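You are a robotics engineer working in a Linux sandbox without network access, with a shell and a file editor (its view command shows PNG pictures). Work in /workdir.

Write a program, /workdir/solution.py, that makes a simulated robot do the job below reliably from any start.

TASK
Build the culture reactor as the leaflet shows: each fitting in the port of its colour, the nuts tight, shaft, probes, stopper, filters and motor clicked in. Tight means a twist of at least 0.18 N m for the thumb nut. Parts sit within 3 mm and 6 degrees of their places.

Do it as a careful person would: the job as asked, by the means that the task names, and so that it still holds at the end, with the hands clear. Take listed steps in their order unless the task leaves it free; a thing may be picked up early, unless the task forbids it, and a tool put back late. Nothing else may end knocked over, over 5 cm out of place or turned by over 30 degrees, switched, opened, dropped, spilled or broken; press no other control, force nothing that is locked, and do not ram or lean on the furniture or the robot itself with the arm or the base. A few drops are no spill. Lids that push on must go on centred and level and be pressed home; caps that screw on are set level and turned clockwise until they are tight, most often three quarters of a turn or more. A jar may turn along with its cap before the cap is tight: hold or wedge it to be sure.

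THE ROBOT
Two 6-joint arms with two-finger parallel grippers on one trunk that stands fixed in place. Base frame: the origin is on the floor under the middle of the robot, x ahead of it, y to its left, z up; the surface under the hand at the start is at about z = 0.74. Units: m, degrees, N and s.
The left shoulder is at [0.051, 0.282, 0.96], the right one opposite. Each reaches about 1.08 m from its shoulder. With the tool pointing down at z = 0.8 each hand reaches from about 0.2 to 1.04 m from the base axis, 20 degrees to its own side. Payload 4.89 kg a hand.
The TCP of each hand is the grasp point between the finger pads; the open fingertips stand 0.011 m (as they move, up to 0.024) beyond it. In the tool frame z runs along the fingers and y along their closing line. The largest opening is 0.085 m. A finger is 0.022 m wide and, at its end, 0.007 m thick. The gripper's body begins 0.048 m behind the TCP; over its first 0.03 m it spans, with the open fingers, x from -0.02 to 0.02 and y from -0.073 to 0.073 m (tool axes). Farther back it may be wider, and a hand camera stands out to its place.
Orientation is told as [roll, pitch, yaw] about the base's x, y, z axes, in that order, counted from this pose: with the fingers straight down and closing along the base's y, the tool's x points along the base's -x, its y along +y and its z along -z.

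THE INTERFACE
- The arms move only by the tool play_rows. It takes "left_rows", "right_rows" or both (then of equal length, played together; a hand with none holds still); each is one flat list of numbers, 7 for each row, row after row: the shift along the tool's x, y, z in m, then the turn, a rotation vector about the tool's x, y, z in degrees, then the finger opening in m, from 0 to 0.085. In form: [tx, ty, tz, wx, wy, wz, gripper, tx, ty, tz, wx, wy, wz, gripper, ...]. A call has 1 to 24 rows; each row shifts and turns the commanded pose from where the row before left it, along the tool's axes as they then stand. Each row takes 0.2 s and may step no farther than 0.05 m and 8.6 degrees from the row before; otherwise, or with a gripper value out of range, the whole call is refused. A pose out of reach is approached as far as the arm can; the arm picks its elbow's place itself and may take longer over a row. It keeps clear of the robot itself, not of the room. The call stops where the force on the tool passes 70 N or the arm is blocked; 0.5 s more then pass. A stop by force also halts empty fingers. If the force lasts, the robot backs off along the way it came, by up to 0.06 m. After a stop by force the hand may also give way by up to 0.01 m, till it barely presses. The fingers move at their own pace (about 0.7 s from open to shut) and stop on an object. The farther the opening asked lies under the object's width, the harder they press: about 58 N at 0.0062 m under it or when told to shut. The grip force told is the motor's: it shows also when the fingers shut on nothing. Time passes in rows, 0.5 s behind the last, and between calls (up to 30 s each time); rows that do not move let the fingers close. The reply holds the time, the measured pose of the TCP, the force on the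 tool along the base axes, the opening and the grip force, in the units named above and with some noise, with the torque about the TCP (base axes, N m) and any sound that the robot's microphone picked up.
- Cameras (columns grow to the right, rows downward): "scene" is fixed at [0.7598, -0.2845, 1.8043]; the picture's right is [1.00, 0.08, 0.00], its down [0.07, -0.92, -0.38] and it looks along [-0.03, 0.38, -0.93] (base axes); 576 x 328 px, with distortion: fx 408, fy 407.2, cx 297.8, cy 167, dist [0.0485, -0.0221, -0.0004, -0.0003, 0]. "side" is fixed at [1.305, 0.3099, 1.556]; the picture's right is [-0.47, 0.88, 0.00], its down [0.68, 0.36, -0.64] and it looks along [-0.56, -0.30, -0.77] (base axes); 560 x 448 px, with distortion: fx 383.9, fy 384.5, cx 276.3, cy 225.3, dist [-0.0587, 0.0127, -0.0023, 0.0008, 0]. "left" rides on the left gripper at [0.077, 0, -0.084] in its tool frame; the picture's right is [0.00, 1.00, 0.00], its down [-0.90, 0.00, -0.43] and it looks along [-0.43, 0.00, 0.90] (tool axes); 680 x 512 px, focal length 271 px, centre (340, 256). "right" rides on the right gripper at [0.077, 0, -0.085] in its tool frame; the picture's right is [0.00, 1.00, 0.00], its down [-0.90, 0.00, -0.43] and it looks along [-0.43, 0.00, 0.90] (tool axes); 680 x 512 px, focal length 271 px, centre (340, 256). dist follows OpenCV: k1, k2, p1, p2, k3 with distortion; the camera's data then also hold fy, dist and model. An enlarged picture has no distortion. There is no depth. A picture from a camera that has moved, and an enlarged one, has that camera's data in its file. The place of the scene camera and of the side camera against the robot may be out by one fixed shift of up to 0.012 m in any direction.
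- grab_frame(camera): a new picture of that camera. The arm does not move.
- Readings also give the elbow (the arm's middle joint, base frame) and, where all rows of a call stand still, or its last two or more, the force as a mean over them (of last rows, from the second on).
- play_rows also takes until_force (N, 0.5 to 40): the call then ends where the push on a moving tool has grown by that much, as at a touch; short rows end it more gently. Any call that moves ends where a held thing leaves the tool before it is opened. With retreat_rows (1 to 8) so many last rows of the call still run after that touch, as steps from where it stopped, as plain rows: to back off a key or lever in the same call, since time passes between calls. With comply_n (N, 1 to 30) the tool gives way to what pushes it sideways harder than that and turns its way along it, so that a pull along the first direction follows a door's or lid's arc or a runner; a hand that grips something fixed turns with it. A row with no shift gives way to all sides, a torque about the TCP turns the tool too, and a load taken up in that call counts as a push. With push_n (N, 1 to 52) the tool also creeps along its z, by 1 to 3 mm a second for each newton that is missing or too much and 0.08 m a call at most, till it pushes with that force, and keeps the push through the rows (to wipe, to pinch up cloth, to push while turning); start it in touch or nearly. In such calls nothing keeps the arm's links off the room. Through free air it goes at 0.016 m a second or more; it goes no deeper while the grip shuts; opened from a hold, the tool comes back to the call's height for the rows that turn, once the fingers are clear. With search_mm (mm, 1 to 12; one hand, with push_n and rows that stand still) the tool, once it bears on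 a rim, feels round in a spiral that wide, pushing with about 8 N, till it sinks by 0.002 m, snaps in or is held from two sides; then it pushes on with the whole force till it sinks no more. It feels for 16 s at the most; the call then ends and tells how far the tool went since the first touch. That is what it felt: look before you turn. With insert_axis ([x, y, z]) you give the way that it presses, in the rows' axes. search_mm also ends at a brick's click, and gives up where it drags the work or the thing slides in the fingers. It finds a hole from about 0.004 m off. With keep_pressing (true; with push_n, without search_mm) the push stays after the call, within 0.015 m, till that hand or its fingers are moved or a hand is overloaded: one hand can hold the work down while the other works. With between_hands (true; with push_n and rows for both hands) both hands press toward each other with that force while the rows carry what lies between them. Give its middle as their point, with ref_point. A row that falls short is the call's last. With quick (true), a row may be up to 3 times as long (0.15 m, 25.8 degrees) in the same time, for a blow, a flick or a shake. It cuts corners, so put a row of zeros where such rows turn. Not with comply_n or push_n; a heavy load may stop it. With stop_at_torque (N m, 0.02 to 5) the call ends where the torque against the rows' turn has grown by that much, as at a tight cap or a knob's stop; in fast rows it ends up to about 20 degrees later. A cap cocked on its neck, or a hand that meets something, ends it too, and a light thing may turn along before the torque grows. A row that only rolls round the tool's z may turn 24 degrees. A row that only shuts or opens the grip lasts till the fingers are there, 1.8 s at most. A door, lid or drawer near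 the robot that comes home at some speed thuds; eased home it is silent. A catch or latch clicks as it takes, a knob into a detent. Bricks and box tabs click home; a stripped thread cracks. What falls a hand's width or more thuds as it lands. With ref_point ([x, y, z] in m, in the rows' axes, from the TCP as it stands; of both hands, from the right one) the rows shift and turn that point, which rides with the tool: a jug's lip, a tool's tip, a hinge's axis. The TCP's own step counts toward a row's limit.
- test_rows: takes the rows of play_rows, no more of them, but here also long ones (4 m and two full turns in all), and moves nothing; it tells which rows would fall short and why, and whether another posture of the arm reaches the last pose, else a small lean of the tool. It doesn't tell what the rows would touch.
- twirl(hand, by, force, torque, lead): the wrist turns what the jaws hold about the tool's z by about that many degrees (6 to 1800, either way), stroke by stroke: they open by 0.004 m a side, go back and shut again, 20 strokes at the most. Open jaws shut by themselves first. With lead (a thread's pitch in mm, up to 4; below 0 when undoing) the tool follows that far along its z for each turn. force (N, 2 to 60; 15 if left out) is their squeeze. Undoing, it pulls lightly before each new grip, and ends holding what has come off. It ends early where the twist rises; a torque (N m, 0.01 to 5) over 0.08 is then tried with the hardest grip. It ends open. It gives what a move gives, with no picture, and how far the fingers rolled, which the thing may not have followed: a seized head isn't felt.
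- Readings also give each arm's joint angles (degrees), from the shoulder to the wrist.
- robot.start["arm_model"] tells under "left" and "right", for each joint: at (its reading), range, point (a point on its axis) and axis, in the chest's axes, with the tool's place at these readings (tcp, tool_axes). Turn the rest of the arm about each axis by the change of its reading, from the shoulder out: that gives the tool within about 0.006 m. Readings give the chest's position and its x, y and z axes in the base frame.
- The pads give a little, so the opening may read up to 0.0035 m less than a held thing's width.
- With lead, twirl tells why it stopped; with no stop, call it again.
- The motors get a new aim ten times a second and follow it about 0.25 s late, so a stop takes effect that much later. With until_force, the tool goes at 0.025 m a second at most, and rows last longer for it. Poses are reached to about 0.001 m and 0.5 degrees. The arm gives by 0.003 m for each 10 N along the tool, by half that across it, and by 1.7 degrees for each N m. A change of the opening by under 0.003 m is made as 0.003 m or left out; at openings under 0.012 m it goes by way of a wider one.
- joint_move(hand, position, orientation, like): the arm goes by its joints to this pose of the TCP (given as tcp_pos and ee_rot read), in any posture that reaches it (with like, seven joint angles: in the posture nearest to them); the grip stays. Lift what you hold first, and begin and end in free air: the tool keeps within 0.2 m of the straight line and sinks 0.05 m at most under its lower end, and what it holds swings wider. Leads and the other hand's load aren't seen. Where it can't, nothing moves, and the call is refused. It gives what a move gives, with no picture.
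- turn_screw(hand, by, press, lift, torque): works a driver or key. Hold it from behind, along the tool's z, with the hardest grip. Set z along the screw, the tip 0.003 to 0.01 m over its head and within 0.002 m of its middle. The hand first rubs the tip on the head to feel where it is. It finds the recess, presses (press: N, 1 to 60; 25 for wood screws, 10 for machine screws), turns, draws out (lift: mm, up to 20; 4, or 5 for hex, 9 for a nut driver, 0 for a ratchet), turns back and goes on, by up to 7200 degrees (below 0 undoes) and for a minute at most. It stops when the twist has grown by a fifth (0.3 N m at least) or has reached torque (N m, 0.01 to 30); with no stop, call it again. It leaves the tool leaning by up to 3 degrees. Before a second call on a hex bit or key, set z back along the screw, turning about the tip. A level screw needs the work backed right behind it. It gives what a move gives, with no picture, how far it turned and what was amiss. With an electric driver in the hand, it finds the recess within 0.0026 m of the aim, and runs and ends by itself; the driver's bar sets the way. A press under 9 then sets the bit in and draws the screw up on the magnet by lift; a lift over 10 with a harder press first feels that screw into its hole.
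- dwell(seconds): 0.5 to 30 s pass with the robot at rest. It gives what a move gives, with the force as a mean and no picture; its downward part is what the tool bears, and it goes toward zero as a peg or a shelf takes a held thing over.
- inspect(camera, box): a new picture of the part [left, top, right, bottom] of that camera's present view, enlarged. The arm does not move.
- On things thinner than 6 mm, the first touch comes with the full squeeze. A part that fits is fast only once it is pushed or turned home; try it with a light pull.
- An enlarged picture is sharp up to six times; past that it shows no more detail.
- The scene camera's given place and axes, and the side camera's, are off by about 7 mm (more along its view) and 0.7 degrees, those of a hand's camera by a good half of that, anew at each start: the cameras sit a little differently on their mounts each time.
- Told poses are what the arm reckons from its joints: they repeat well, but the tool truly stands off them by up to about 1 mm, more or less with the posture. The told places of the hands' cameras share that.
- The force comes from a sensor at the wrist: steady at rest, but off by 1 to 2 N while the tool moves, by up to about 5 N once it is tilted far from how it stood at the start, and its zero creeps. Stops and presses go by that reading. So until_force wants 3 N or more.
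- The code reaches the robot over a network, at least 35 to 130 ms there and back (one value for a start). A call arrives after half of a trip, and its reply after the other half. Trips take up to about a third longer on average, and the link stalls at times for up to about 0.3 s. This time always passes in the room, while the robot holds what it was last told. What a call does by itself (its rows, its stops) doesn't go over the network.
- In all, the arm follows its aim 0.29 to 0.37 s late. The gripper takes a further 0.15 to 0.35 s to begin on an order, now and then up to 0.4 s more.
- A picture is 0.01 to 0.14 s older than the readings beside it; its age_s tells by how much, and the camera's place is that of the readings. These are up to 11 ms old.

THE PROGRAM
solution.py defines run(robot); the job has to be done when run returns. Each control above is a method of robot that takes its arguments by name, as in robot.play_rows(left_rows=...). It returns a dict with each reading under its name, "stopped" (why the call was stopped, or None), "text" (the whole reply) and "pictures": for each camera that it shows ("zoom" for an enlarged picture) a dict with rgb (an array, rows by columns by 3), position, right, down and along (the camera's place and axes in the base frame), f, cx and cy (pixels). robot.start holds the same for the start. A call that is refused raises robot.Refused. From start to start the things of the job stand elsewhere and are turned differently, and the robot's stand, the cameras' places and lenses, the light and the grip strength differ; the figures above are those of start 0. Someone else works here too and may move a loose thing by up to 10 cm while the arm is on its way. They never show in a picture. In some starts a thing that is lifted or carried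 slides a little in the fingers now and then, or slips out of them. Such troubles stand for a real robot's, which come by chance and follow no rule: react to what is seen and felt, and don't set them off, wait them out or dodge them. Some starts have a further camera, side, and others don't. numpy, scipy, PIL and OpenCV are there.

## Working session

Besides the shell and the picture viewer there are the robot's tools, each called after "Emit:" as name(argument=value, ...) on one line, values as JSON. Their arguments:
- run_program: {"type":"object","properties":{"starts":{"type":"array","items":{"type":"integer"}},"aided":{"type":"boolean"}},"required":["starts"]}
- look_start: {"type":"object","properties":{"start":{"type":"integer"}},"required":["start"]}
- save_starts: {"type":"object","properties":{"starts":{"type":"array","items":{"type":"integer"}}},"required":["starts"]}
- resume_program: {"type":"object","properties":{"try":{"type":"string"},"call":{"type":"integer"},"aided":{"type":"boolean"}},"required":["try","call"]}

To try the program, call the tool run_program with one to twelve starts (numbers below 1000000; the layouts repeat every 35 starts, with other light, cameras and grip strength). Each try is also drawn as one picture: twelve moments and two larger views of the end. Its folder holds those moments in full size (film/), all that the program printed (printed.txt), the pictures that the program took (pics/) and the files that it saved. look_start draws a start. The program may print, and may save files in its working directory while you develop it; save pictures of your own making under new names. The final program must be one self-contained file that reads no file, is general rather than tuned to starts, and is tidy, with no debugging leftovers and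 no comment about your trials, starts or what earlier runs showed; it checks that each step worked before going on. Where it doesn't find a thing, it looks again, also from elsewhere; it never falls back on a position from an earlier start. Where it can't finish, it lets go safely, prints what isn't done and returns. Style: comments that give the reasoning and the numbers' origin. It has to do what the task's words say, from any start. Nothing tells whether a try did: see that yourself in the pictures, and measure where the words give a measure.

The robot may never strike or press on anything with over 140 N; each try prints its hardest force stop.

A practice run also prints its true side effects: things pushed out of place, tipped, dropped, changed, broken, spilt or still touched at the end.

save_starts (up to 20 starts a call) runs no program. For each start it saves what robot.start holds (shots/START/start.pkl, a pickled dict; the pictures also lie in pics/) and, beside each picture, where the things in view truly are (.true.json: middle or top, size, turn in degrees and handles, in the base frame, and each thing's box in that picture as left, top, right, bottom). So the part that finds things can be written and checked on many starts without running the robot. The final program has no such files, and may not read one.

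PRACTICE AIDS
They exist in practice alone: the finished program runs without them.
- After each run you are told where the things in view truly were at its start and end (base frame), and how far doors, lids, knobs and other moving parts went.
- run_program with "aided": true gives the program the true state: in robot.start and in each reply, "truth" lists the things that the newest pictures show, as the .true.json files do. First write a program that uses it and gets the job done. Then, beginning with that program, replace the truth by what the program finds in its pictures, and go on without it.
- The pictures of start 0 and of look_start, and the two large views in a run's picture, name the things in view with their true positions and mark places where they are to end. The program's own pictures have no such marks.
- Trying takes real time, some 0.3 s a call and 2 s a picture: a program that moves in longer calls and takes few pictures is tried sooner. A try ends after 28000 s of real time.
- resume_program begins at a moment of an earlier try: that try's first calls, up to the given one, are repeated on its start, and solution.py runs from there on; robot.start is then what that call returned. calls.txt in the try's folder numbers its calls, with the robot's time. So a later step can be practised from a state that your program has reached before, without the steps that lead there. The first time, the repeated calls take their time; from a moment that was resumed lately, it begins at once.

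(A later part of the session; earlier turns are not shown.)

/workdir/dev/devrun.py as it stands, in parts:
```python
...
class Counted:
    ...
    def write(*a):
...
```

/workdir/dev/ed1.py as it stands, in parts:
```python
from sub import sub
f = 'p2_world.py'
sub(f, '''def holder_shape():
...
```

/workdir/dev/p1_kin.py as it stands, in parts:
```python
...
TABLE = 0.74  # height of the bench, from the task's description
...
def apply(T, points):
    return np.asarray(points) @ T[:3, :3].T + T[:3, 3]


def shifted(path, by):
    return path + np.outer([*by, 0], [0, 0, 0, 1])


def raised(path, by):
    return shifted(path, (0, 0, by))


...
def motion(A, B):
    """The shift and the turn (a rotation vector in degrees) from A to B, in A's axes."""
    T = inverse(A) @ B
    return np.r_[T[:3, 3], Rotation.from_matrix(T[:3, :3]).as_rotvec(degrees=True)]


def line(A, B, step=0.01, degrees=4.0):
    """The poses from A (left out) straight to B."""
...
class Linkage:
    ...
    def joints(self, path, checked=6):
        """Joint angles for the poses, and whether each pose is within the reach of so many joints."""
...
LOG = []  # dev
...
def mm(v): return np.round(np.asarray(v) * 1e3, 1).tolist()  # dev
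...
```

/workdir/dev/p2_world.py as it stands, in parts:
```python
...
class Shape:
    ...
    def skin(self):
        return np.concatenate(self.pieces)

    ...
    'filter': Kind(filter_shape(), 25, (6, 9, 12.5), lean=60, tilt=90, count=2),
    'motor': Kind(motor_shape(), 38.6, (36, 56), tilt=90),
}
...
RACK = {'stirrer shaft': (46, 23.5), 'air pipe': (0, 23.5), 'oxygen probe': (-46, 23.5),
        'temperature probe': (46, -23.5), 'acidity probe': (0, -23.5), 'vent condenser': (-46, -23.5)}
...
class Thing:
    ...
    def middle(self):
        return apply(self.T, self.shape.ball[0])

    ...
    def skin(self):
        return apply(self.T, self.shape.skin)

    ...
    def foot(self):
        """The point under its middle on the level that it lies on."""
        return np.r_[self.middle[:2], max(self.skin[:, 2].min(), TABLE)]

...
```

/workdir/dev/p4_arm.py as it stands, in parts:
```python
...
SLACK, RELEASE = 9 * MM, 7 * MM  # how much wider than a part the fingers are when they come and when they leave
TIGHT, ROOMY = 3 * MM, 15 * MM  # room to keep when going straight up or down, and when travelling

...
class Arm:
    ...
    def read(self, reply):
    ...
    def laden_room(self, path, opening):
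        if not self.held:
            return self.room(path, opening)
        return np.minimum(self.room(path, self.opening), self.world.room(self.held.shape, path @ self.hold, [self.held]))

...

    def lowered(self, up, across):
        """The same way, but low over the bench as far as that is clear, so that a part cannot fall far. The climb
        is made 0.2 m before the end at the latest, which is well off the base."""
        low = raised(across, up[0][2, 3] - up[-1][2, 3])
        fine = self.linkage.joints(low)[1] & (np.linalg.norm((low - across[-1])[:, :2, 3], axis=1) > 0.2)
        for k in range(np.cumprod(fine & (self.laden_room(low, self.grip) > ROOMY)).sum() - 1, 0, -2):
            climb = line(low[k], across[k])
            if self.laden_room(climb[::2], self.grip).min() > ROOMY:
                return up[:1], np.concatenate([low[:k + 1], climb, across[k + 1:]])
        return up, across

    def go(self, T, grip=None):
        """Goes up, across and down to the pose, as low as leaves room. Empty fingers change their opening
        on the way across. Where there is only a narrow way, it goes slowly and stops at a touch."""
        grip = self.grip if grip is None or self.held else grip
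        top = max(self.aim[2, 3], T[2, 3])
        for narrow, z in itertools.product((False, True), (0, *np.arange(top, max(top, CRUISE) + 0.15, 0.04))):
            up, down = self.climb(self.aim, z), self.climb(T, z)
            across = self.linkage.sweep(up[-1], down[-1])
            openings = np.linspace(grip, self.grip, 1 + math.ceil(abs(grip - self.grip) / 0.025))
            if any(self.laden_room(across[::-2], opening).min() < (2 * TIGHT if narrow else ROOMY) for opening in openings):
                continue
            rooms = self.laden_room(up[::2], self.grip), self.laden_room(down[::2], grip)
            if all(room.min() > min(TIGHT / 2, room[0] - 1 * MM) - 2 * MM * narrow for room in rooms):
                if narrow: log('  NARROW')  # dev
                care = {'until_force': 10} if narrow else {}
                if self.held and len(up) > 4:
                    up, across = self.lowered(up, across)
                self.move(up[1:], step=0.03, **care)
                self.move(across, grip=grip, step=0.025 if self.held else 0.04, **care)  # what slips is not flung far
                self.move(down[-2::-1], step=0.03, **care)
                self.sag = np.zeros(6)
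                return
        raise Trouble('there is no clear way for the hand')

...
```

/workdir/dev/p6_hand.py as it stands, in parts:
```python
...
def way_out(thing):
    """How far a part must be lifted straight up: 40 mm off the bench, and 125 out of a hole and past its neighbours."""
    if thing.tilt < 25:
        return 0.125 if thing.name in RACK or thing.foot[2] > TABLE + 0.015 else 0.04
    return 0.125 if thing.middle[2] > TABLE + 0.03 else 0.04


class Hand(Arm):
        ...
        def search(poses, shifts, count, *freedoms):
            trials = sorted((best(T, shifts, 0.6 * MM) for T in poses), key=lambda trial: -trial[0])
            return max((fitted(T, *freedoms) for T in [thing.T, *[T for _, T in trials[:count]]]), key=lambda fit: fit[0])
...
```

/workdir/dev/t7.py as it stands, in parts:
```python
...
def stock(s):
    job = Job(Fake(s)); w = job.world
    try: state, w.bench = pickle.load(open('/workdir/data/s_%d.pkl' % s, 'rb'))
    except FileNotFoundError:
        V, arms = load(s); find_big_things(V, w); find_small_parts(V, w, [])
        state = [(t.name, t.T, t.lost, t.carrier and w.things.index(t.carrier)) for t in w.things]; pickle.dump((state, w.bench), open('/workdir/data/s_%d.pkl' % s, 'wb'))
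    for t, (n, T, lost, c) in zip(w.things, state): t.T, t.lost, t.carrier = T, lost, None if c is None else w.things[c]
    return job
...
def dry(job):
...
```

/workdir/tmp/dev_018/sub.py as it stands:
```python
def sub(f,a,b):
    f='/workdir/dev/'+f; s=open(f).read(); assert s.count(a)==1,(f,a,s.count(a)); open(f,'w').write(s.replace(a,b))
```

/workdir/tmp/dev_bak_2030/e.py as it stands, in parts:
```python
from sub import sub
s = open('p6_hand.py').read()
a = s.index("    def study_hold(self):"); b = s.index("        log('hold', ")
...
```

```bash
cd /workdir/dev; cat > t49.py <<'EOF'
import glob,re,collections,ast
import numpy as np
n=0
for f in sorted(glob.glob('/workdir/log/0[123]*/log.txt')):
    name=None; first=False
    for l in open(f):
        m=re.search(r's (pick|relocate) (.*?) (lean \d+|left|right)',l)
        if m: name=m.group(2)+' '+m.group(3); first=True
        m=re.search(r's hold (-?[\d.]+) (\(.*?\)) (slid|SLID) (-?[\d.]+) (\(.*?\)) (#\d+)',l)
        if m:
            n+=first; first=False
            k=ast.literal_eval(m.group(2)); s=ast.literal_eval(m.group(5))
            if m.group(3)=='SLID' or np.linalg.norm(k[0])>2 or np.linalg.norm(k[1][:2])>2.2: print(f.split('/')[3],name,l.strip()[:150])
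print(n)
EOF
./py t49.py; grep -B14 -A3 "motor slipped" /workdir/log/019_start5/log.txt /workdir/log/018_start7/log.txt | grep -v " off " | cut -d/ -f5- | cut -c1-170
```

```text
013_start26 stirrer shaft lean 12 100/173s hold 0.77 ([3.3, 1.1, -0.2], [0.8, -1.7, -0.1]) slid 0.79 ([3.2, 1.1, -0.5], [0.8, -1.8, -0.5]) #12 true-seen [-0.6, 0.6, 0.8] tilt 3
018_start0 vent condenser lean 0 512/955s hold 0.58 ([1.8, 1.9, -0.0], [0.7, -1.0, -0.1]) slid 0.58 ([1.7, 1.8, 0.4], [0.8, -1.1, -0.0]) #76 true-seen [-0.6, -1.0, -0.1] tilt 0
018_start0 air pipe lean 0 534/983s hold 0.79 ([1.3, 1.6, -0.1], [0.6, -0.5, 0.0]) slid 0.79 ([1.3, 1.8, -0.1], [0.7, -0.5, -0.0]) #81 true-seen [-0.2, -1.9, -0.3] tilt 1
018_start0 motor lean 0 711/1275s hold 0.78 ([3.1, 0.9, -0.0], [0.6, -2.9, -0.2]) slid 0.79 ([3.3, 0.9, -0.1], [0.6, -3.1, 0.1]) #105
018_start26 acidity probe lean 12 570/1020s hold 0.57 ([1.0, -4.9, 0.6], [-3.1, -0.6, 0.3]) slid 0.56 ([1.0, -4.8, 1.5], [-2.7, -0.5, 0.3]) #77 true-seen [0.7, 0.4, 0.1] tilt 3
018_start26 motor lean 0 745/1302s hold 0.74 ([2.0, -1.1, -0.1], [-0.7, -1.7, 0.1]) slid 0.77 ([2.7, -1.1, -0.1], [-0.7, -2.2, -0.1]) #107
018_start26 motor lean 0 808/1428s hold 0.76 ([3.0, -1.4, 0.1], [-1.2, -2.5, -0.3]) slid 0.76 ([3.4, -1.4, 0.1], [-1.3, -2.8, -0.1]) #119
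018_start26 motor lean 0 820/1460s hold 0.69 ([4.0, -0.2, 0.1], [-0.2, -3.6, -0.2]) slid 0.70 ([4.2, -0.2, 0.3], [-0.2, -3.8, -0.1]) #121
018_start3 stirrer shaft lean 0 71/127s hold 0.73 ([0.6, -2.5, -0.0], [-1.2, -0.2, -0.0]) slid 0.73 ([0.6, -2.6, -0.1], [-1.2, -0.2, -0.0]) #8 true-seen [0.3, 0.1, 0.5] tilt 1
018_start3 motor lean 0 656/1148s hold 0.72 ([2.7, 0.5, -0.3], [0.4, -2.5, -0.1]) slid 0.75 ([3.4, 0.6, -0.3], [0.4, -3.1, 0.0]) #101
018_start3 motor lean 0 668/1180s hold 0.71 ([1.9, 1.0, -0.1], [0.7, -1.6, -0.1]) slid 0.71 ([1.9, 1.0, -0.0], [0.7, -1.6, -0.1]) #103
018_start7 air pipe lean 0 673/1160s hold 0.67 ([-1.6, 1.4, 0.2], [0.5, 0.6, -0.0]) slid 0.68 ([-1.8, 1.6, 0.9], [0.7, 0.7, -0.0]) #99 true-seen [1.2, -1.3, -0.3] tilt 0
018_start9 air pipe lean 0 599/1050s hold 0.83 ([2.3, 0.1, 0.1], [0.1, -0.8, 0.0]) slid 0.83 ([2.3, 0.1, 0.7], [0.1, -0.9, 0.0]) #86 true-seen [-1.7, 0.6, 0.1] tilt 0
019_start11 steel impeller left 53/100s hold 0.44 ([0.4, -0.8, -0.0], [0.9, 0.6, 0.1]) SLID 0.65 ([0.2, -1.8, -0.7], [-0.8, 0.1, -2.3]) #3 true-seen [-0.4, 1.4, 0.5] tilt 1
019_start5 air pipe lean 0 614/1060s hold 0.81 ([-0.4, 2.1, -0.0], [0.9, 0.0, -0.1]) slid 0.81 ([-0.5, 1.9, -1.6], [0.3, 0.2, 0.3]) #82 true-seen [-0.6, -2.0, -0.2] tilt 0
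019_start5 filter lean 45 821/1375s hold 0.58 ([-1.0, -1.3, 0.3], [-2.4, 0.7, -0.0]) SLID 0.71 ([-0.7, -2.0, -1.3], [-2.2, -2.1, -0.4]) #106
019_start5 motor lean 0 921/1563s hold 0.53 ([-1.0, -0.3, 0.1], [-0.1, 0.6, -0.0]) SLID 0.73 ([-1.0, -0.2, -0.6], [0.2, -0.7, -0.2]) #117
019_start7 thumb nut lean 0 579/1035s hold 0.15 ([-0.2, -0.0, 0.0], [-0.5, 0.8, 0.0]) SLID 0.30 ([-2.4, -2.1, -2.5], [1.0, -1.1, 1.9]) #70 true-seen [3.6, 4.3, 6.8] tilt 90
024_start18 stirrer shaft lean 12 183/305s hold 0.77 ([-1.6, -1.2, -0.1], [-0.5, 0.8, -0.0]) slid 0.80 ([-0.0, -0.2, -6.2], [1.1, -1.8, -0.6]) #18 true-seen [2.0, 0.6, -0.3] tilt 0
026_start1 blanking stopper lean 52 806/1464s hold 0.60 ([0.6, -0.2, 0.5], [-0.0, -0.0, 0.0]) SLID 0.70 ([3.0, 0.6, -0.0], [1.3, -3.7, -0.7]) #85 true-seen [-1.8, -0.0, -0.5] tilt 0
026_start1 acidity probe lean 30 986/1800s hold 0.43 ([-0.6, -1.6, 0.5], [-0.8, 0.7, -0.5]) SLID 0.72 ([1.4, -2.7, 0.5], [-1.5, -0.3, -0.7]) #108 true-seen [-0.9, 0.4, -0.5] tilt 1
026_start21 blanking stopper lean 52 843/1460s hold 0.66 ([-0.4, -1.2, 0.4], [-0.8, 1.1, -0.1]) SLID 0.76 ([0.9, -1.9, -0.1], [-1.7, -0.9, -0.5]) #80 true-seen [-0.3, 1.0, -0.1] tilt 2
026_start21 acidity probe lean 30 1017/1758s hold 0.72 ([-0.8, -0.7, 0.1], [-0.2, 0.8, -0.4]) SLID 0.81 ([-5.2, -4.7, -0.7], [-2.2, 3.2, -0.2]) #101 true-seen [0.6, 1.3, 0.5] tilt 3
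026_start24 head plate lean 30 217/352s hold 0.49 ([-0.0, -0.5, 0.0], [-0.6, 0.3, -0.2]) SLID 0.84 ([0.2, 0.3, 0.3], [5.9, 1.3, -4.6]) #34 true-seen [-0.5, 0.8, -0.2] tilt 5
026_start24 thumb nut left 470/857s hold 0.32 ([0.3, -0.5, -0.1], [0.8, 0.0, 0.0]) SLID 0.62 ([1.1, -1.3, -1.5], [-0.2, -1.0, 0.8]) #57 true-seen [-0.8, 1.6, 0.5] tilt 1
026_start24 oxygen probe lean 0 733/1288s hold 0.60 ([-0.2, -1.1, -0.4], [-0.2, 0.1, -0.1]) SLID 0.68 ([-0.4, -1.2, -0.6], [0.2, 0.0, -0.2]) #87 true-seen [-1.1, 1.3, 0.7] tilt 0
026_start24 acidity probe lean 45 860/1529s hold 0.58 ([0.5, 1.1, 0.0], [1.0, -0.1, 0.3]) SLID 0.76 ([1.5, -1.4, 1.3], [-0.0, -0.5, -1.2]) #100 true-seen [-1.0, 0.7, 0.0] tilt 1
026_start24 filter lean 38 947/1651s hold 0.54 ([0.2, -0.5, 1.0], [-0.2, 1.6, 0.0]) SLID 0.60 ([0.2, -0.5, 1.6], [0.7, -0.3, 0.6]) #116
026_start24 motor lean 0 1155/2002s hold 0.40 ([-0.5, -0.5, -0.2], [-0.2, 0.1, 0.0]) SLID 0.65 ([-0.4, -1.5, -0.1], [0.5, -0.8, 0.8]) #139
026_start31 stirrer shaft lean 22 107/205s hold 0.60 ([1.9, 2.0, -0.1], [1.2, -1.0, 0.1]) SLID 0.75 ([4.9, 5.2, 0.6], [2.6, -2.4, 0.1]) #12 true-seen [-2.3, -2.8, -0.8] tilt 0
026_start31 stirrer shaft lean 22 121/235s hold 0.77 ([-2.7, -1.2, -0.0], [-0.7, 1.5, 0.1]) slid 0.59 ([-4.3, -3.7, -0.5], [-1.9, 2.1, -0.2]) #15 true-seen [-2.1, -2.1, 0.2] tilt 5
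026_start31 stirrer shaft lean 22 134/269s hold 0.60 ([-1.4, -0.4, -0.1], [-0.1, 0.8, -0.1]) SLID 0.67 ([2.7, 1.4, -4.1], [1.0, -1.9, 0.7]) #17 true-seen [-4.5, -1.7, 4.0] tilt 5
026_start31 stirrer shaft lean 22 137/271s hold 0.64 ([-1.6, -1.3, 0.3], [-0.7, 0.9, -0.1]) slid 0.67 ([3.3, 1.3, 1.1], [0.7, -1.5, 0.1]) #18 true-seen [-3.4, -1.3, 4.1] tilt 7
026_start31 stirrer shaft lean 22 165/331s hold 0.76 ([-0.0, -3.9, 0.4], [-2.2, -0.1, 0.5]) SLID 0.84 ([-1.6, 1.1, -4.3], [0.7, 0.7, -0.5]) #25 true-seen [0.7, -4.6, 9.0] tilt 7
026_start4 stirrer shaft lean 12 106/188s hold 0.62 ([-1.3, -1.7, 0.1], [-0.6, 0.5, 0.5]) SLID 0.78 ([-0.4, -0.9, -2.3], [0.4, -0.7, 1.3]) #12 true-seen [1.6, 1.5, 2.7] tilt 0
028_start37 blanking stopper left 63/119s hold 0.54 ([1.2, -2.0, -0.6], [0.8, -0.3, -0.8]) slid 0.42 ([0.9, -2.5, -1.8], [0.3, -0.6, 3.3]) #3 true-seen [-1.8, 3.1, 0.5] tilt 90
030_start41 blanking stopper lean 30 561/984s hold 0.59 ([1.2, 1.1, 1.7], [0.6, -0.0, 0.7]) slid 0.60 ([0.5, 1.5, 2.1], [0.6, -0.3, 1.0]) #65 true-seen [-1.6, -0.9, 0.0] tilt 1
030_start45 motor left 61/124s hold 0.41 ([-0.5, -2.1, 0.9], [-0.0, -0.1, 0.1]) SLID 0.72 ([-1.5, -3.2, 0.1], [1.4, 0.5, 0.1]) #3
030_start45 steel impeller left 140/246s hold 0.42 ([0.0, 0.1, 0.2], [-0.2, -0.3, -2.3]) SLID 0.65 ([0.2, -0.1, 0.4], [-0.6, -0.6, -9.3]) #18 true-seen [0.7, -0.1, -0.7] tilt 1
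030_start60 stirrer shaft lean 45 155/270s hold 0.74 ([-0.4, 2.0, -0.1], [0.9, 0.3, 0.2]) SLID 0.81 ([-0.0, 2.2, -4.6], [0.7, 0.4, 0.3]) #12 true-seen [-1.7, -1.3, 3.6] tilt 1
030_start72 stirrer shaft right 394/760s hold 0.68 ([0.6, -0.3, 2.5], [0.1, 1.9, -0.9]) slid 0.68 ([3.0, -0.0, -14.8], [0.2, -16.0, -0.3]) #31 true-seen [-1.9, 0.8, 11.8] tilt 82
030_start72 stirrer shaft left 417/803s hold 0.71 ([-1.1, 0.2, -2.5], [0.1, 1.0, 0.2]) slid 0.71 ([-0.1, 0.2, -2.5], [0.0, 0.3, 0.2]) #35 true-seen [0.1, 0.1, 1.6] tilt 90
030_start72 stirrer shaft left 630/1144s hold 0.85 ([0.1, -0.1, -2.1], [1.1, 0.0, 0.4]) slid 0.86 ([0.3, -1.2, -1.8], [-0.0, 0.1, 0.3]) #47 true-seen [-0.4, 0.0, 0.7] tilt 90
035_start111 stirrer shaft lean 0 78/146s hold 0.72 ([-2.1, 0.8, -0.4], [0.5, 0.7, -0.4]) slid 0.73 ([-1.7, 0.4, -2.5], [0.9, 1.3, -1.7]) #8
035_start114 steel impeller left 104/185s hold 0.41 ([0.1, -0.8, -0.1], [-0.4, 0.3, -3.4]) SLID 0.61 ([-0.0, -0.8, -0.1], [-0.3, 0.5, -8.4]) #13
035_start114 thumb nut lean 0 431/709s hold 0.27 ([1.2, 0.4, -0.8], [-0.9, 0.8, -0.2]) SLID 0.50 ([-0.4, -2.0, -6.7], [0.0, -0.4, 0.4]) #48
035_start115 steel impeller left 181/301s hold 0.50 ([0.3, -0.2, 0.1], [-0.0, -0.3, -2.0]) SLID 0.68 ([0.1, -0.1, 0.1], [0.2, 0.2, -7.7]) #17
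035_start115 plastic impeller lean 0 251/400s hold 0.39 ([-0.6, 0.2, -0.0], [0.2, 0.6, 3.0]) SLID 0.58 ([-0.6, -0.4, -0.6], [-0.3, 0.2, 14.1]) #31
035_start117 steel impeller lean 0 100/168s hold 0.38 ([0.0, 0.3, 0.2], [1.3, -0.3, 2.9]) SLID 0.50 ([0.0, -0.3, 0.1], [-0.1, -0.5, 8.4]) #13
035_start117 air pipe lean 12 591/995s hold 0.76 ([-2.0, -3.0, -0.2], [-1.4, 0.9, 0.0]) slid 0.76 ([-2.0, -3.0, -1.0], [-1.6, 1.0, -0.0]) #85
035_start119 filter lean 60 771/1340s hold 0.46 ([-1.0, 0.9, 0.1], [1.1, 2.9, 0.1]) slid 0.48 ([-0.9, 0.9, 0.6], [0.3, -0.3, -0.7]) #98
035_start121 head plate lean 22 196/333s hold 0.77 ([-2.2, 1.6, -0.2], [0.5, 0.1, 0.8]) slid 0.66 ([-2.0, 1.6, -0.7], [-2.0, -0.9, 0.2]) #31
035_start127 head plate lean 22 196/339s hold 0.63 ([0.2, -0.2, -0.1], [0.2, -0.3, -1.7]) SLID 0.80 ([0.2, -1.5, 0.0], [-1.5, 0.1, -3.5]) #31
035_start127 filter lean 38 722/1307s hold 0.48 ([-0.9, 0.8, 2.5], [0.6, 0.6, 0.1]) slid 0.49 ([-0.7, -0.2, 2.8], [0.6, 0.6, -0.6]) #100
035_start130 vent condenser lean 0 655/1120s hold 0.60 ([-2.3, 0.1, -0.6], [-0.4, 1.2, -0.5]) slid 0.61 ([-2.2, -0.1, -1.3], [-0.2, 1.5, -0.1]) #84
650
log.txt-835/1393s      heard: snap
log.txt-835/1393s     pushed [-0.7  2.4 21.4]
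log.txt-836/1394s   press 20 ([0.7, -0.2, -0.8], [-0.1, -0.1, 0.0]) [-0.4  1.9 11.1] heard: snap
log.txt-837/1395s     risen [-0.3, -0.1, -4.6] [-0.1, 0.5, 0.0]
log.txt-840/1398s confirm filter [0.0, -0.1, 1.0] agree 0.62 #109
log.txt-840/1398s == stage 18 motor cpu 102
log.txt-845/1424s fit motor [983.2, -8.2, 759.1] by [-1.2, -0.8, 0.0] tilt 90.0 agree 0.58 #110
log.txt-845/1424s relocate motor right [658.2, -226.7] lean 105 tilt 90 to 90
log.txt-851/1437s fit motor [983.3, -8.2, 759.2] by [0.1, 0.1, 0.1] tilt 90.0 agree 0.35 #111
log.txt-854/1443s grip 38.4 ([-0.5, 1.8, 1.6], [0.1, 0.2, 0.2]) [-0.6 -0.9 -1.3]
log.txt-855/1445s     risen [-4.1, 6.3, 4.7] [0.3, 0.1, 0.7]
log.txt-857/1454s     stop [692.5, -207.0, 810.6] aim [0.8, -0.8, 1.0] [-0.3 -0.4 -0.1] [ 0.04  0.   -0.02] stopped in row 13 (right hand): the held thing left the tool; 
log.txt:857/1454s TROUBLE the motor slipped out of the fingers
log.txt-885/1495s   found motor [592.6, -99.5, 759.0] tilt 90 gain 0.290
log.txt-885/1495s survey [('rack', [724.4, 8.5]), ('base', [839.6, 210.0]), ('leafl', [1199.1, 168.3]), ('holde', [639.8, 88.6]), ('head ', [842.1, 222.9])]  []
log.txt-888/1510s fit motor [593.1, -98.8, 759.1] by [0.4, 0.7, 0.1] tilt 90.0 agree 0.68 #112
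--
log.txt-741/1261s   touch ([0.2, -0.1, 0.8], [-0.1, 0.0, 0.0]) [ 0.6 -1.1  0.6] 
log.txt-742/1263s   press 20 ([0.7, -0.2, -0.0], [-0.2, -0.4, 0.0]) [-0.4 -1.4 19.6] 
log.txt-743/1266s      heard: snap
log.txt-743/1266s   press 35 ([0.7, 0.0, -1.1], [-0.1, -0.8, 0.0]) [-2.6 -0.6 35.1] heard: snap
log.txt-747/1270s confirm filter [-0.2, 0.0, 0.1] agree 0.67 #111
log.txt-747/1270s == stage 18 motor cpu 60
log.txt-750/1276s fit motor [775.3, -72.7, 759.1] by [1.5, -0.4, 0.1] tilt 90.0 agree 0.55 #112
log.txt-750/1276s relocate motor left [660.0, 355.0] lean 60
log.txt-753/1283s fit motor [775.2, -72.6, 759.3] by [-0.0, 0.1, 0.2] tilt 90.0 agree 0.58 #113
log.txt-756/1288s grip 38.8 ([-0.8, 0.4, -4.0], [-0.1, 0.0, -0.0]) [0.8 0.6 2. ]
log.txt-758/1293s      heard: thud
log.txt-758/1293s     stop [766.7, -82.5, 1105.3] aim [-1.2, 0.5, 17.7] [0.4 1.  0.4] [-0.17  0.1  -0.03] stopped in row 11 (left hand): the held thing left the tool; the
log.txt:758/1293s TROUBLE the motor slipped out of the fingers
log.txt-789/1341s   found motor [914.6, 121.6, 759.0] tilt 90 gain 0.157
log.txt-789/1341s survey [('rack', [701.7, 40.6]), ('base', [816.9, 191.4]), ('leafl', [1172.1, 218.4]), ('holde', [604.0, 123.3]), ('head ', [826.8, 182.1])]  []
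log.txt-793/1358s fit motor [916.5, 122.0, 759.0] by [1.9, 0.4, 0.0] tilt 90.0 agree 0.63 #114
```

```bash
cd /workdir/dev; cat t7.py; grep -n "def sweep" -A22 p1_kin.py
```

```text
"""offline planning check on a saved survey: which parts can go in directly, which need relocation"""
import os; os.environ['OMP_NUM_THREADS'] = os.environ['OPENBLAS_NUM_THREADS'] = '1'
from dv import *
from p7_job import *
import p1_kin, builtins, io, contextlib
from fake import Fake
cv2.setNumThreads(1)
def stock(s):
    job = Job(Fake(s)); w = job.world
    try: state, w.bench = pickle.load(open('/workdir/data/s_%d.pkl' % s, 'rb'))
    except FileNotFoundError:
        V, arms = load(s); find_big_things(V, w); find_small_parts(V, w, [])
        state = [(t.name, t.T, t.lost, t.carrier and w.things.index(t.carrier)) for t in w.things]; pickle.dump((state, w.bench), open('/workdir/data/s_%d.pkl' % s, 'wb'))
    for t, (n, T, lost, c) in zip(w.things, state): t.T, t.lost, t.carrier = T, lost, None if c is None else w.things[c]
    return job
class Blank:
    def __init__(s, arm): s.arm = arm
def dry(job):
    H = Hand
    H.picture = lambda s, box: Blank(s); H.fit = lambda s, t, *a: (t.moved(t.T), 1); H.accept = lambda s, *a: None; H.study_hold = lambda s: None; H.sight = lambda s, seat: None; H.confirm = lambda s, *a: None; H.clicked = lambda s: s.heard == 'x'
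    def mb(s, yaws):
        h, b = s.use(s.builder), s.base; top = b.T[:3, 3] + .11 * UP
        for k, y in enumerate(yaws): h.peer(b, top, .1, (.19, .28)[k % 2], bearing(top - h.linkage.foot) + y, (25, 10)[k % 2])
    Job.measure_base = mb; Job.find_lost = lambda s: None
    pick, press = H.pick, H.press
    def pk(s, t, g, v): s.robot.width = t.kind.width; return pick(s, t, g, v)
    def pr(s, t): press(s, t); s.heard = 'x'
    steer = H.steer
    def sr(s, T, **k): return steer(s, T, **k) or k.get('until_force') == 5
    if not hasattr(H, 'patched'): H.steer = sr; H.tighten = lambda s, n, f=H.tighten: (setattr(s.robot, 'width', .026), f(s, n)); H.pick = pk; H.press = pr; H.patched = 1
    with contextlib.redirect_stdout(io.StringIO()):
        for st in job.stages(): st()
        job.builder.park()
if __name__ == '__main__':
    import p7_job; p7_job.ATTEMPTS = 2
    for s in map(int, sys.argv[1:]):
        job = stock(s); out = [t.name + ' LOST' for t in job.world.things if t.lost]; t0 = time.process_time()
        p1_kin.LOG[:] = [lambda *a: out.append(' '.join(map(str, (a[1][:5], a[2][5:]) if a[0] == 'pick' else ('MOVE', a[1][:5], a[2][0], a[4][5:]) if a[0] == 'relocate' else a))) if a[0] in ('relocate', 'draw', 'TROUBLE') or a[0] == 'pick' and a[2] != 'lean 0' else None]
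        try: dry(job)
        except Trouble as e: out.append('FAIL ' + str(e))
        print(s, job.builder.side, 'cpu %.0f rows %d' % (time.process_time() - t0, job.builder.robot.n), ' | '.join(out), flush=True)
165:    def sweep(self, A, B):
166-        """The poses from A (left out) to B with all joints moving evenly, so that none passes its limit."""
167-        (a, b), _ = self.joints(np.stack([A, B]))
168-        n = max(1, math.ceil(np.abs((b - a) * [3, 3, 3, 1.5, 1.5, 1]).max() / math.radians(4)))
169-        path = self.chain(a + (b - a) * np.arange(1, n + 1)[:, None] / n)[1]
170-        path[-1] = B
171-        return path
172-
173-
174-LOG = []  # dev
175-def log(*a):  # dev
176-    for f in LOG: f(*a)  # dev
177-def mm(v): return np.round(np.asarray(v) * 1e3, 1).tolist()  # dev
178-def dm(A, B): m = motion(A, B); return mm(A[:3, :3] @ m[:3]), np.round(A[:3, :3] @ m[3:], 1).tolist()  # dev
```

```bash
cd /workdir/dev; cat > t50.py <<'EOF'
"""heights at which parts are carried (dry run of chosen steps)"""
from t7 import *
import p7_job
H=[]
play=Arm.play
def pl(s,path=(),**k):
    if s.held and len(path):
        fine=[T for A,B in zip([s.aim,*path],path) for T in line(A,B,k.get('step',.04),k.get('degrees',8.2))]
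        if len(path)>2:
            fine=[];last=s.aim
            for T in path:
                m=motion(last,T)
                if np.linalg.norm(m[:3])>.75*k.get('step',.04) or np.linalg.norm(m[3:])>6.5: fine.append(T); last=T
        H[-1][1].extend(int(1e3*(apply(T@s.hold,s.held.shape.skin)[:,2].min()-TABLE)) for T in fine)
    return play(s,path,**k)
Arm.play=pl
for s in map(int,sys.argv[2:]):
    job=stock(s); H.clear()
    p1_kin.LOG[:]=[lambda *a: H.append((' '.join(map(str,a[:5])),[])) if a[0] in('pick','relocate') else None]
    dry(job)
    for n,h in H:
        if sys.argv[1] in n: print(s,n,h,flush=True)
EOF
(./py t50.py motor 12 17 6 > ../tmp/o1 &  ./py t50.py motor 9 14 20 > ../tmp/o2; wait); cat ../tmp/o1 ../tmp/o2
```

```text
12 relocate motor left [585.0, -140.0] lean 60 [19, 39, 79, 109, 139, 109, 84, 65, 52, 45, 44, 49, 60, 76, 96, 120, 90, 60, 30, 12, 3, -2]
12 pick motor lean 0 [0.0, 0.0, 78.9] [20, 40, 50, 50, 50, 50, 60, 80, 100, 120, 140, 160, 180, 200, 220, 230, 231, 231, 231, 231, 231, 201, 164, 155, 120, 120]
17 relocate motor left [495.0, -50.0] lean 60 [19, 39, 79, 109, 139, 109, 84, 63, 47, 37, 33, 34, 41, 52, 68, 88, 111, 90, 60, 30, 11, 2, -2]
17 pick motor lean 0 [0.0, 0.0, 78.9] [20, 40, 52, 54, 56, 57, 58, 59, 59, 80, 100, 120, 140, 160, 180, 200, 220, 240, 240, 239, 239, 238, 237, 236, 234, 233, 201, 164, 155, 120, 120]
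6 relocate motor right [360.0, 115.0] lean 60 [19, 39, 79, 109, 139, 109, 84, 64, 49, 40, 37, 39, 47, 61, 79, 102, 90, 60, 30, 11, 2, -2]
6 pick motor lean 0 [0.0, 0.0, 78.9] [19, 39, 51, 52, 53, 54, 55, 55, 55, 76, 96, 116, 136, 156, 176, 196, 216, 236, 235, 235, 235, 234, 234, 233, 231, 201, 164, 155, 120, 120]
9 relocate motor left [375.0, -215.0] lean 60 [19, 39, 79, 109, 139, 118, 89, 66, 49, 39, 35, 37, 45, 58, 75, 96, 120, 89, 60, 30, 11, 2, -2]
9 pick motor lean 0 [0.0, 0.0, 78.9] [19, 39, 50, 51, 51, 61, 81, 101, 121, 141, 161, 181, 201, 221, 231, 232, 232, 232, 232, 232, 232, 232, 232, 201, 163, 154, 120, 120]
14 relocate motor left [675.0, -215.0] lean 60 [19, 39, 79, 109, 139, 110, 86, 67, 54, 46, 44, 47, 56, 70, 88, 111, 90, 60, 30, 11, 2, -2]
14 pick motor lean 0 [0.0, 0.0, 78.9] [20, 40, 50, 51, 52, 53, 73, 93, 113, 133, 153, 173, 193, 213, 233, 233, 233, 233, 233, 233, 232, 232, 202, 164, 155, 120, 120]
20 relocate motor left [675.0, -215.0] lean 60 [19, 39, 35, 55, 75, 73, 63, 55, 51, 50, 52, 58, 67, 80, 50, 12, 3, -2]
20 pick motor lean 0 [0.0, 0.0, 78.9] [19, 39, 50, 51, 51, 51, 52, 72, 92, 112, 132, 152, 172, 192, 212, 232, 232, 233, 233, 233, 233, 233, 232, 231, 201, 164, 155, 120, 120]
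```

```bash
cd /workdir/dev; sed -n 1,110p p1_kin.py
```

```text
import contextlib
import functools
import itertools
import math

import cv2
import numpy as np
from scipy.spatial import ConvexHull, KDTree
from scipy.spatial.transform import Rotation

MM = 0.001
UP = np.array([0.0, 0.0, 1.0])
TABLE = 0.74  # height of the bench, from the task's description


# ---------------------------------------------------------------- poses
# A pose is a 4 x 4 matrix; a stack of them is a path.

def pose(position=(0, 0, 0), rotation=np.eye(3)):
    T = np.eye(4)
    T[:3, :3], T[:3, 3] = rotation, position
    return T


def turn(axis, degrees):
    return Rotation.from_rotvec(np.radians(degrees) * unit(axis)).as_matrix()


def unit(v):
    v = np.asarray(v, float)
    return v / np.maximum(np.linalg.norm(v, axis=-1, keepdims=True), 1e-12)


def heading(degrees):
    return np.array([math.cos(math.radians(degrees)), math.sin(math.radians(degrees)), 0.0])


def bearing(v):
    return math.degrees(math.atan2(v[1], v[0]))


def angle(a, b):
    return math.degrees(math.acos(np.clip(unit(a) @ unit(b), -1, 1)))


def wrap(degrees):
    return (degrees + 180) % 360 - 180


def inverse(T):
    return pose(-T[:3, :3].T @ T[:3, 3], T[:3, :3].T)


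def apply(T, points):
    return np.asarray(points) @ T[:3, :3].T + T[:3, 3]


def shifted(path, by):
    return path + np.outer([*by, 0], [0, 0, 0, 1])


def raised(path, by):
    return shifted(path, (0, 0, by))


def spins(T, angles):
    """The pose turned about its own z by each of the angles."""
    return np.array([T @ pose(rotation=turn(UP, a)) for a in angles])


def standing(x, y, z=TABLE, yaw=0.0):
    return pose((x, y, z), turn(UP, yaw))


def flat_distance(a, b):
    return math.hypot(a[0] - b[0], a[1] - b[1])


def motion(A, B):
    """The shift and the turn (a rotation vector in degrees) from A to B, in A's axes."""
    T = inverse(A) @ B
    return np.r_[T[:3, 3], Rotation.from_matrix(T[:3, :3]).as_rotvec(degrees=True)]


def line(A, B, step=0.01, degrees=4.0):
    """The poses from A (left out) straight to B."""
    w = Rotation.from_matrix(A[:3, :3].T @ B[:3, :3]).as_rotvec()
    d = B[:3, 3] - A[:3, 3]
    n = max(1, math.ceil(np.linalg.norm(d) / step - 1e-6), math.ceil(np.degrees(np.linalg.norm(w)) / degrees - 1e-6))
    k = np.arange(1, n + 1)[:, None] / n
    path = np.tile(np.eye(4), (n, 1, 1))
    path[:, :3, :3] = A[:3, :3] @ Rotation.from_rotvec(k * w).as_matrix()
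    path[:, :3, 3] = A[:3, 3] + k * d
    return path


FINGERS_DOWN = np.diag([-1.0, 1.0, -1.0])  # the tool's axes at roll = pitch = yaw = 0


def hand_axes(yaw, lean=0.0, roll=0.0):
    """Tool axes with the camera looking toward `yaw`. A positive lean swings the fingers the same way, which
    brings the camera underneath; a roll makes one finger lower than the other."""
    return turn(UP, yaw) @ turn((1, 0, 0), roll) @ turn((0, 1, 0), -lean) @ FINGERS_DOWN


def tip_length(opening):
    """How far the fingertips stand beyond the TCP. The fingers swing on 57.5 mm links, which gives the
    11 mm (open) to 24 mm of the robot's description."""
    return math.sqrt(0.0575 ** 2 - (opening / 2 - 0.0057) ** 2) - 0.033
```

```bash
cd /workdir/dev; cat > e1.py <<'EOF'
from sub import sub
import re
s=open('p4_arm.py').read()
a=s.index("    def lowered(self"); b=s.index("    def go(self")
s=s[:a]+'''    def lowered(self, up, across, down):
        """The same way, but with the held part as near the bench as leaves room, so that it cannot fall far.
        To a high place it climbs 0.2 m before the end at the latest, which is well off the base."""
        path = np.concatenate([down[:1], up[-1:], across])
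        load = path @ self.hold
        spare = (load[:, 2, :3] @ self.held.shape.skin.T).min(1) + load[:, 2, 3] - TABLE - LIFT
        high_end, path, spare = spare[0] > 0.02, path[1:], spare[1:]
        if high_end:
            spare *= np.linalg.norm((path - path[-1])[:, :2, 3], axis=1) > 0.2
        drops, free = np.zeros(len(path)), spare > 0
        for drop in np.arange(0.02, spare.max() + 0.02, 0.02):
            if free.any():
                poses = raised(path[free], -np.minimum(drop, spare[free]))
                free[free] = self.linkage.joints(poses)[1] & (self.laden_room(poses, self.grip) > ROOMY)
                drops[free] = np.minimum(drop, spare[free])
                free &= spare > drop
        path = raised(path, -minimum_filter1d(drops, 3))  # each pose then lies in its neighbours' free columns too
        up, down = (way[:max((way[:, 2, 3] <= end[2, 3]).sum(), 1)] for way, end in ((up, path[0]), (down, path[-1])))
        return up, np.concatenate([path[1:], down[-1:]]), down

'''+s[b:]
open('p4_arm.py','w').write(s)
sub('p4_arm.py', """                if self.held and len(up) > 4:
                    up, across = self.lowered(up, across)
""", """                if self.held and max(len(up), len(down)) > 2:
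                    up, across, down = self.lowered(up, across, down)
""")
sub('p4_arm.py', "TIGHT, ROOMY =", "LIFT = 0.04  # how high over the bench a part is carried\nTIGHT, ROOMY =")
sub('p1_kin.py', "from scipy.spatial import", "from scipy.ndimage import minimum_filter1d\nfrom scipy.spatial import")
sub('p1_kin.py', """    return shifted(path, (0, 0, by))
""", """    return path + np.multiply.outer(by, np.outer([0, 0, 1, 0], [0, 0, 0, 1]))
""")
sub('p6_hand.py', """    \"\"\"How far a part must be lifted straight up: 40 mm off the bench, and 125 out of a hole and past its neighbours.\"\"\"
    if thing.tilt < 25:
        return 0.125 if thing.name in RACK or thing.foot[2] > TABLE + 0.015 else 0.04
    return 0.125 if thing.middle[2] > TABLE + 0.03 else 0.04""", """    \"\"\"How far a part must be lifted straight up; out of a hole and past its neighbours, that is 125 mm.\"\"\"
    if thing.tilt < 25:
        return 0.125 if thing.name in RACK or thing.foot[2] > TABLE + 0.015 else LIFT
    return 0.125 if thing.middle[2] > TABLE + 0.03 else LIFT""")
sub('p2_world.py', "38.6, (36, 56)", "38.6, (36, 45, 56)")
EOF
./py e1.py; (./py t50.py ' ' 12  > ../tmp/o1 &  ./py t50.py motor 9 14 20 > ../tmp/o2; wait); cat ../tmp/o1 ../tmp/o2
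```

```text
12 pick stirrer shaft lean 22 [2.3, -4.1, 120.8] [24, 44, 64, 84, 104, 124, 155, 158, 140, 141, 122, 183, 183, 183, 183, 183, 181, 180, 178, 175, 145, 115, 85, 56, 47, 24]
12 pick steel impeller lean 0 [0.0, 0.0, 35.9] [19, 39, 58, 66, 75, 84, 93, 102, 112, 122, 132, 142, 152, 162, 172, 159, 150, 123, 95, 68]
12 pick spacer sleeve lean 0 [0.0, 0.0, 28.4] [20, 40, 79, 109, 139, 169, 181, 182, 183, 183, 182, 180, 177, 159, 150, 113, 75]
12 pick plastic impeller lean 0 [0.0, 0.0, 35.9] [20, 40, 60, 70, 81, 92, 103, 114, 125, 137, 148, 160, 166, 172, 177, 159, 150, 116, 81]
12 pick head plate lean 0 [0.0, 0.0, 37.4] [19, 39, 79, 109, 139, 169, 182, 183, 184, 184, 184, 183, 182, 181, 179, 160, 151, 129, 107]
12 pick thumb nut lean 0 [0.0, 0.0, 29.0] [19, 39, 59, 69, 78, 87, 97, 106, 116, 125, 134, 143, 152, 161, 144, 135, 119]
12 pick thumb nut lean 0 [0.0, 0.0, 29.0] [20, 40, 60, 70, 80, 90, 99, 108, 116, 124, 131, 135, 140, 143, 147, 150, 153, 156, 158, 161, 143, 134, 119]
12 relocate thumb nut left [945.0, 400.0] lean 22 [20, 40, 44, 40, 36, 33, 30, 11, 2, -2]
12 pick thumb nut lean 0 [0.0, 0.0, 29.0] [19, 39, 40, 40, 40, 40, 69, 89, 169, 168, 168, 167, 166, 165, 164, 163, 161, 143, 134, 119]
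12 pick drive coupling lean 0 [0.0, 0.0, 28.8] [20, 40, 56, 63, 70, 78, 85, 93, 101, 109, 117, 125, 134, 142, 151, 160, 169, 177, 160, 151, 131]
12 relocate blanking stopper left [645.3, 303.5] lean 90 [19, 39, 46, 43, 39, 36, 33, 29, 11, 2, -2]
12 pick blanking stopper lean 60 [-22.4, 3.2, 34.7] [19, 39, 79, 109, 139, 169, 199, 229, 222, 208, 197, 189, 184, 182, 183, 187, 193, 202, 212, 225, 238, 213, 183, 153, 135, 126, 106]
12 pick temperature probe lean 12 [-2.5, 0.4, 100.2] [24, 44, 64, 84, 104, 124, 135, 137, 138, 120, 121, 102, 62, 40, 203, 204, 205, 205, 205, 205, 205, 204, 203, 202, 172, 134, 125, 93, 60]
12 pick oxygen probe lean 12 [-2.5, -0.4, 110.2] [24, 44, 64, 84, 104, 124, 134, 134, 135, 135, 136, 137, 138, 140, 141, 143, 144, 146, 148, 150, 153, 134, 125, 88, 50]
12 pick acidity probe lean 0 [0.0, 0.0, 114.4] [23, 43, 63, 83, 103, 123, 136, 138, 141, 143, 145, 146, 148, 149, 150, 151, 152, 153, 134, 125, 88, 50, 50]
12 pick vent condenser lean 0 [0.0, 0.0, 79.3] [23, 43, 63, 83, 103, 123, 75, 56, 197, 199, 201, 203, 204, 205, 205, 205, 204, 203, 173, 135, 126, 103, 80]
12 pick air pipe lean 12 [-2.2, -1.3, 130.2] [23, 43, 63, 83, 103, 123, 54, 56, 57, 58, 199, 200, 201, 202, 202, 203, 203, 203, 203, 203, 173, 134, 125, 99, 72, 45]
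12 pick filter lean 60 [-15.9, 0.0, 27.6] [19, 39, 79, 109, 139, 169, 199, 229, 259, 265, 246, 231, 220, 212, 208, 208, 211, 220, 233, 250, 269, 248, 218, 181, 172, 157]
12 pick filter lean 60 [-15.9, 0.0, 27.6] [19, 39, 40, 40, 40, 40, 40, 40, 55, 75, 75, 115, 235, 235, 235, 235, 236, 237, 237, 236, 236, 236, 237, 237, 238, 208, 180, 171, 157]
12 relocate motor left [585.0, -140.0] lean 60 [19, 39, 48, 47, 45, 43, 40, 40, 42, 44, 45, 47, 48, 30, 11, 2, -2]
12 pick motor lean 0 [0.0, 0.0, 67.9] [20, 40, 40, 40, 40, 40, 230, 231, 231, 231, 231, 231, 231, 201, 163, 154, 120, 120]
9 relocate motor left [375.0, -215.0] lean 60 [19, 39, 49, 47, 45, 43, 37, 35, 39, 43, 45, 46, 47, 30, 12, 3, -2]
9 pick motor lean 0 [0.0, 0.0, 67.9] [19, 39, 40, 40, 40, 71, 71, 72, 232, 232, 232, 232, 232, 232, 231, 201, 164, 155, 120, 120]
14 relocate motor left [675.0, -215.0] lean 60 [19, 39, 48, 46, 45, 43, 41, 40, 41, 43, 45, 46, 47, 30, 12, 3, -2]
14 pick motor lean 0 [0.0, 0.0, 67.9] [20, 40, 40, 40, 40, 53, 73, 233, 233, 233, 233, 233, 233, 232, 202, 164, 155, 120, 120]
20 relocate motor left [675.0, -215.0] lean 60 [19, 39, 46, 45, 44, 42, 40, 40, 41, 43, 45, 46, 30, 12, 3, -2]
20 pick motor lean 0 [0.0, 0.0, 67.9] [19, 39, 40, 40, 52, 72, 73, 233, 233, 233, 233, 233, 232, 231, 201, 163, 154, 120, 120]
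```

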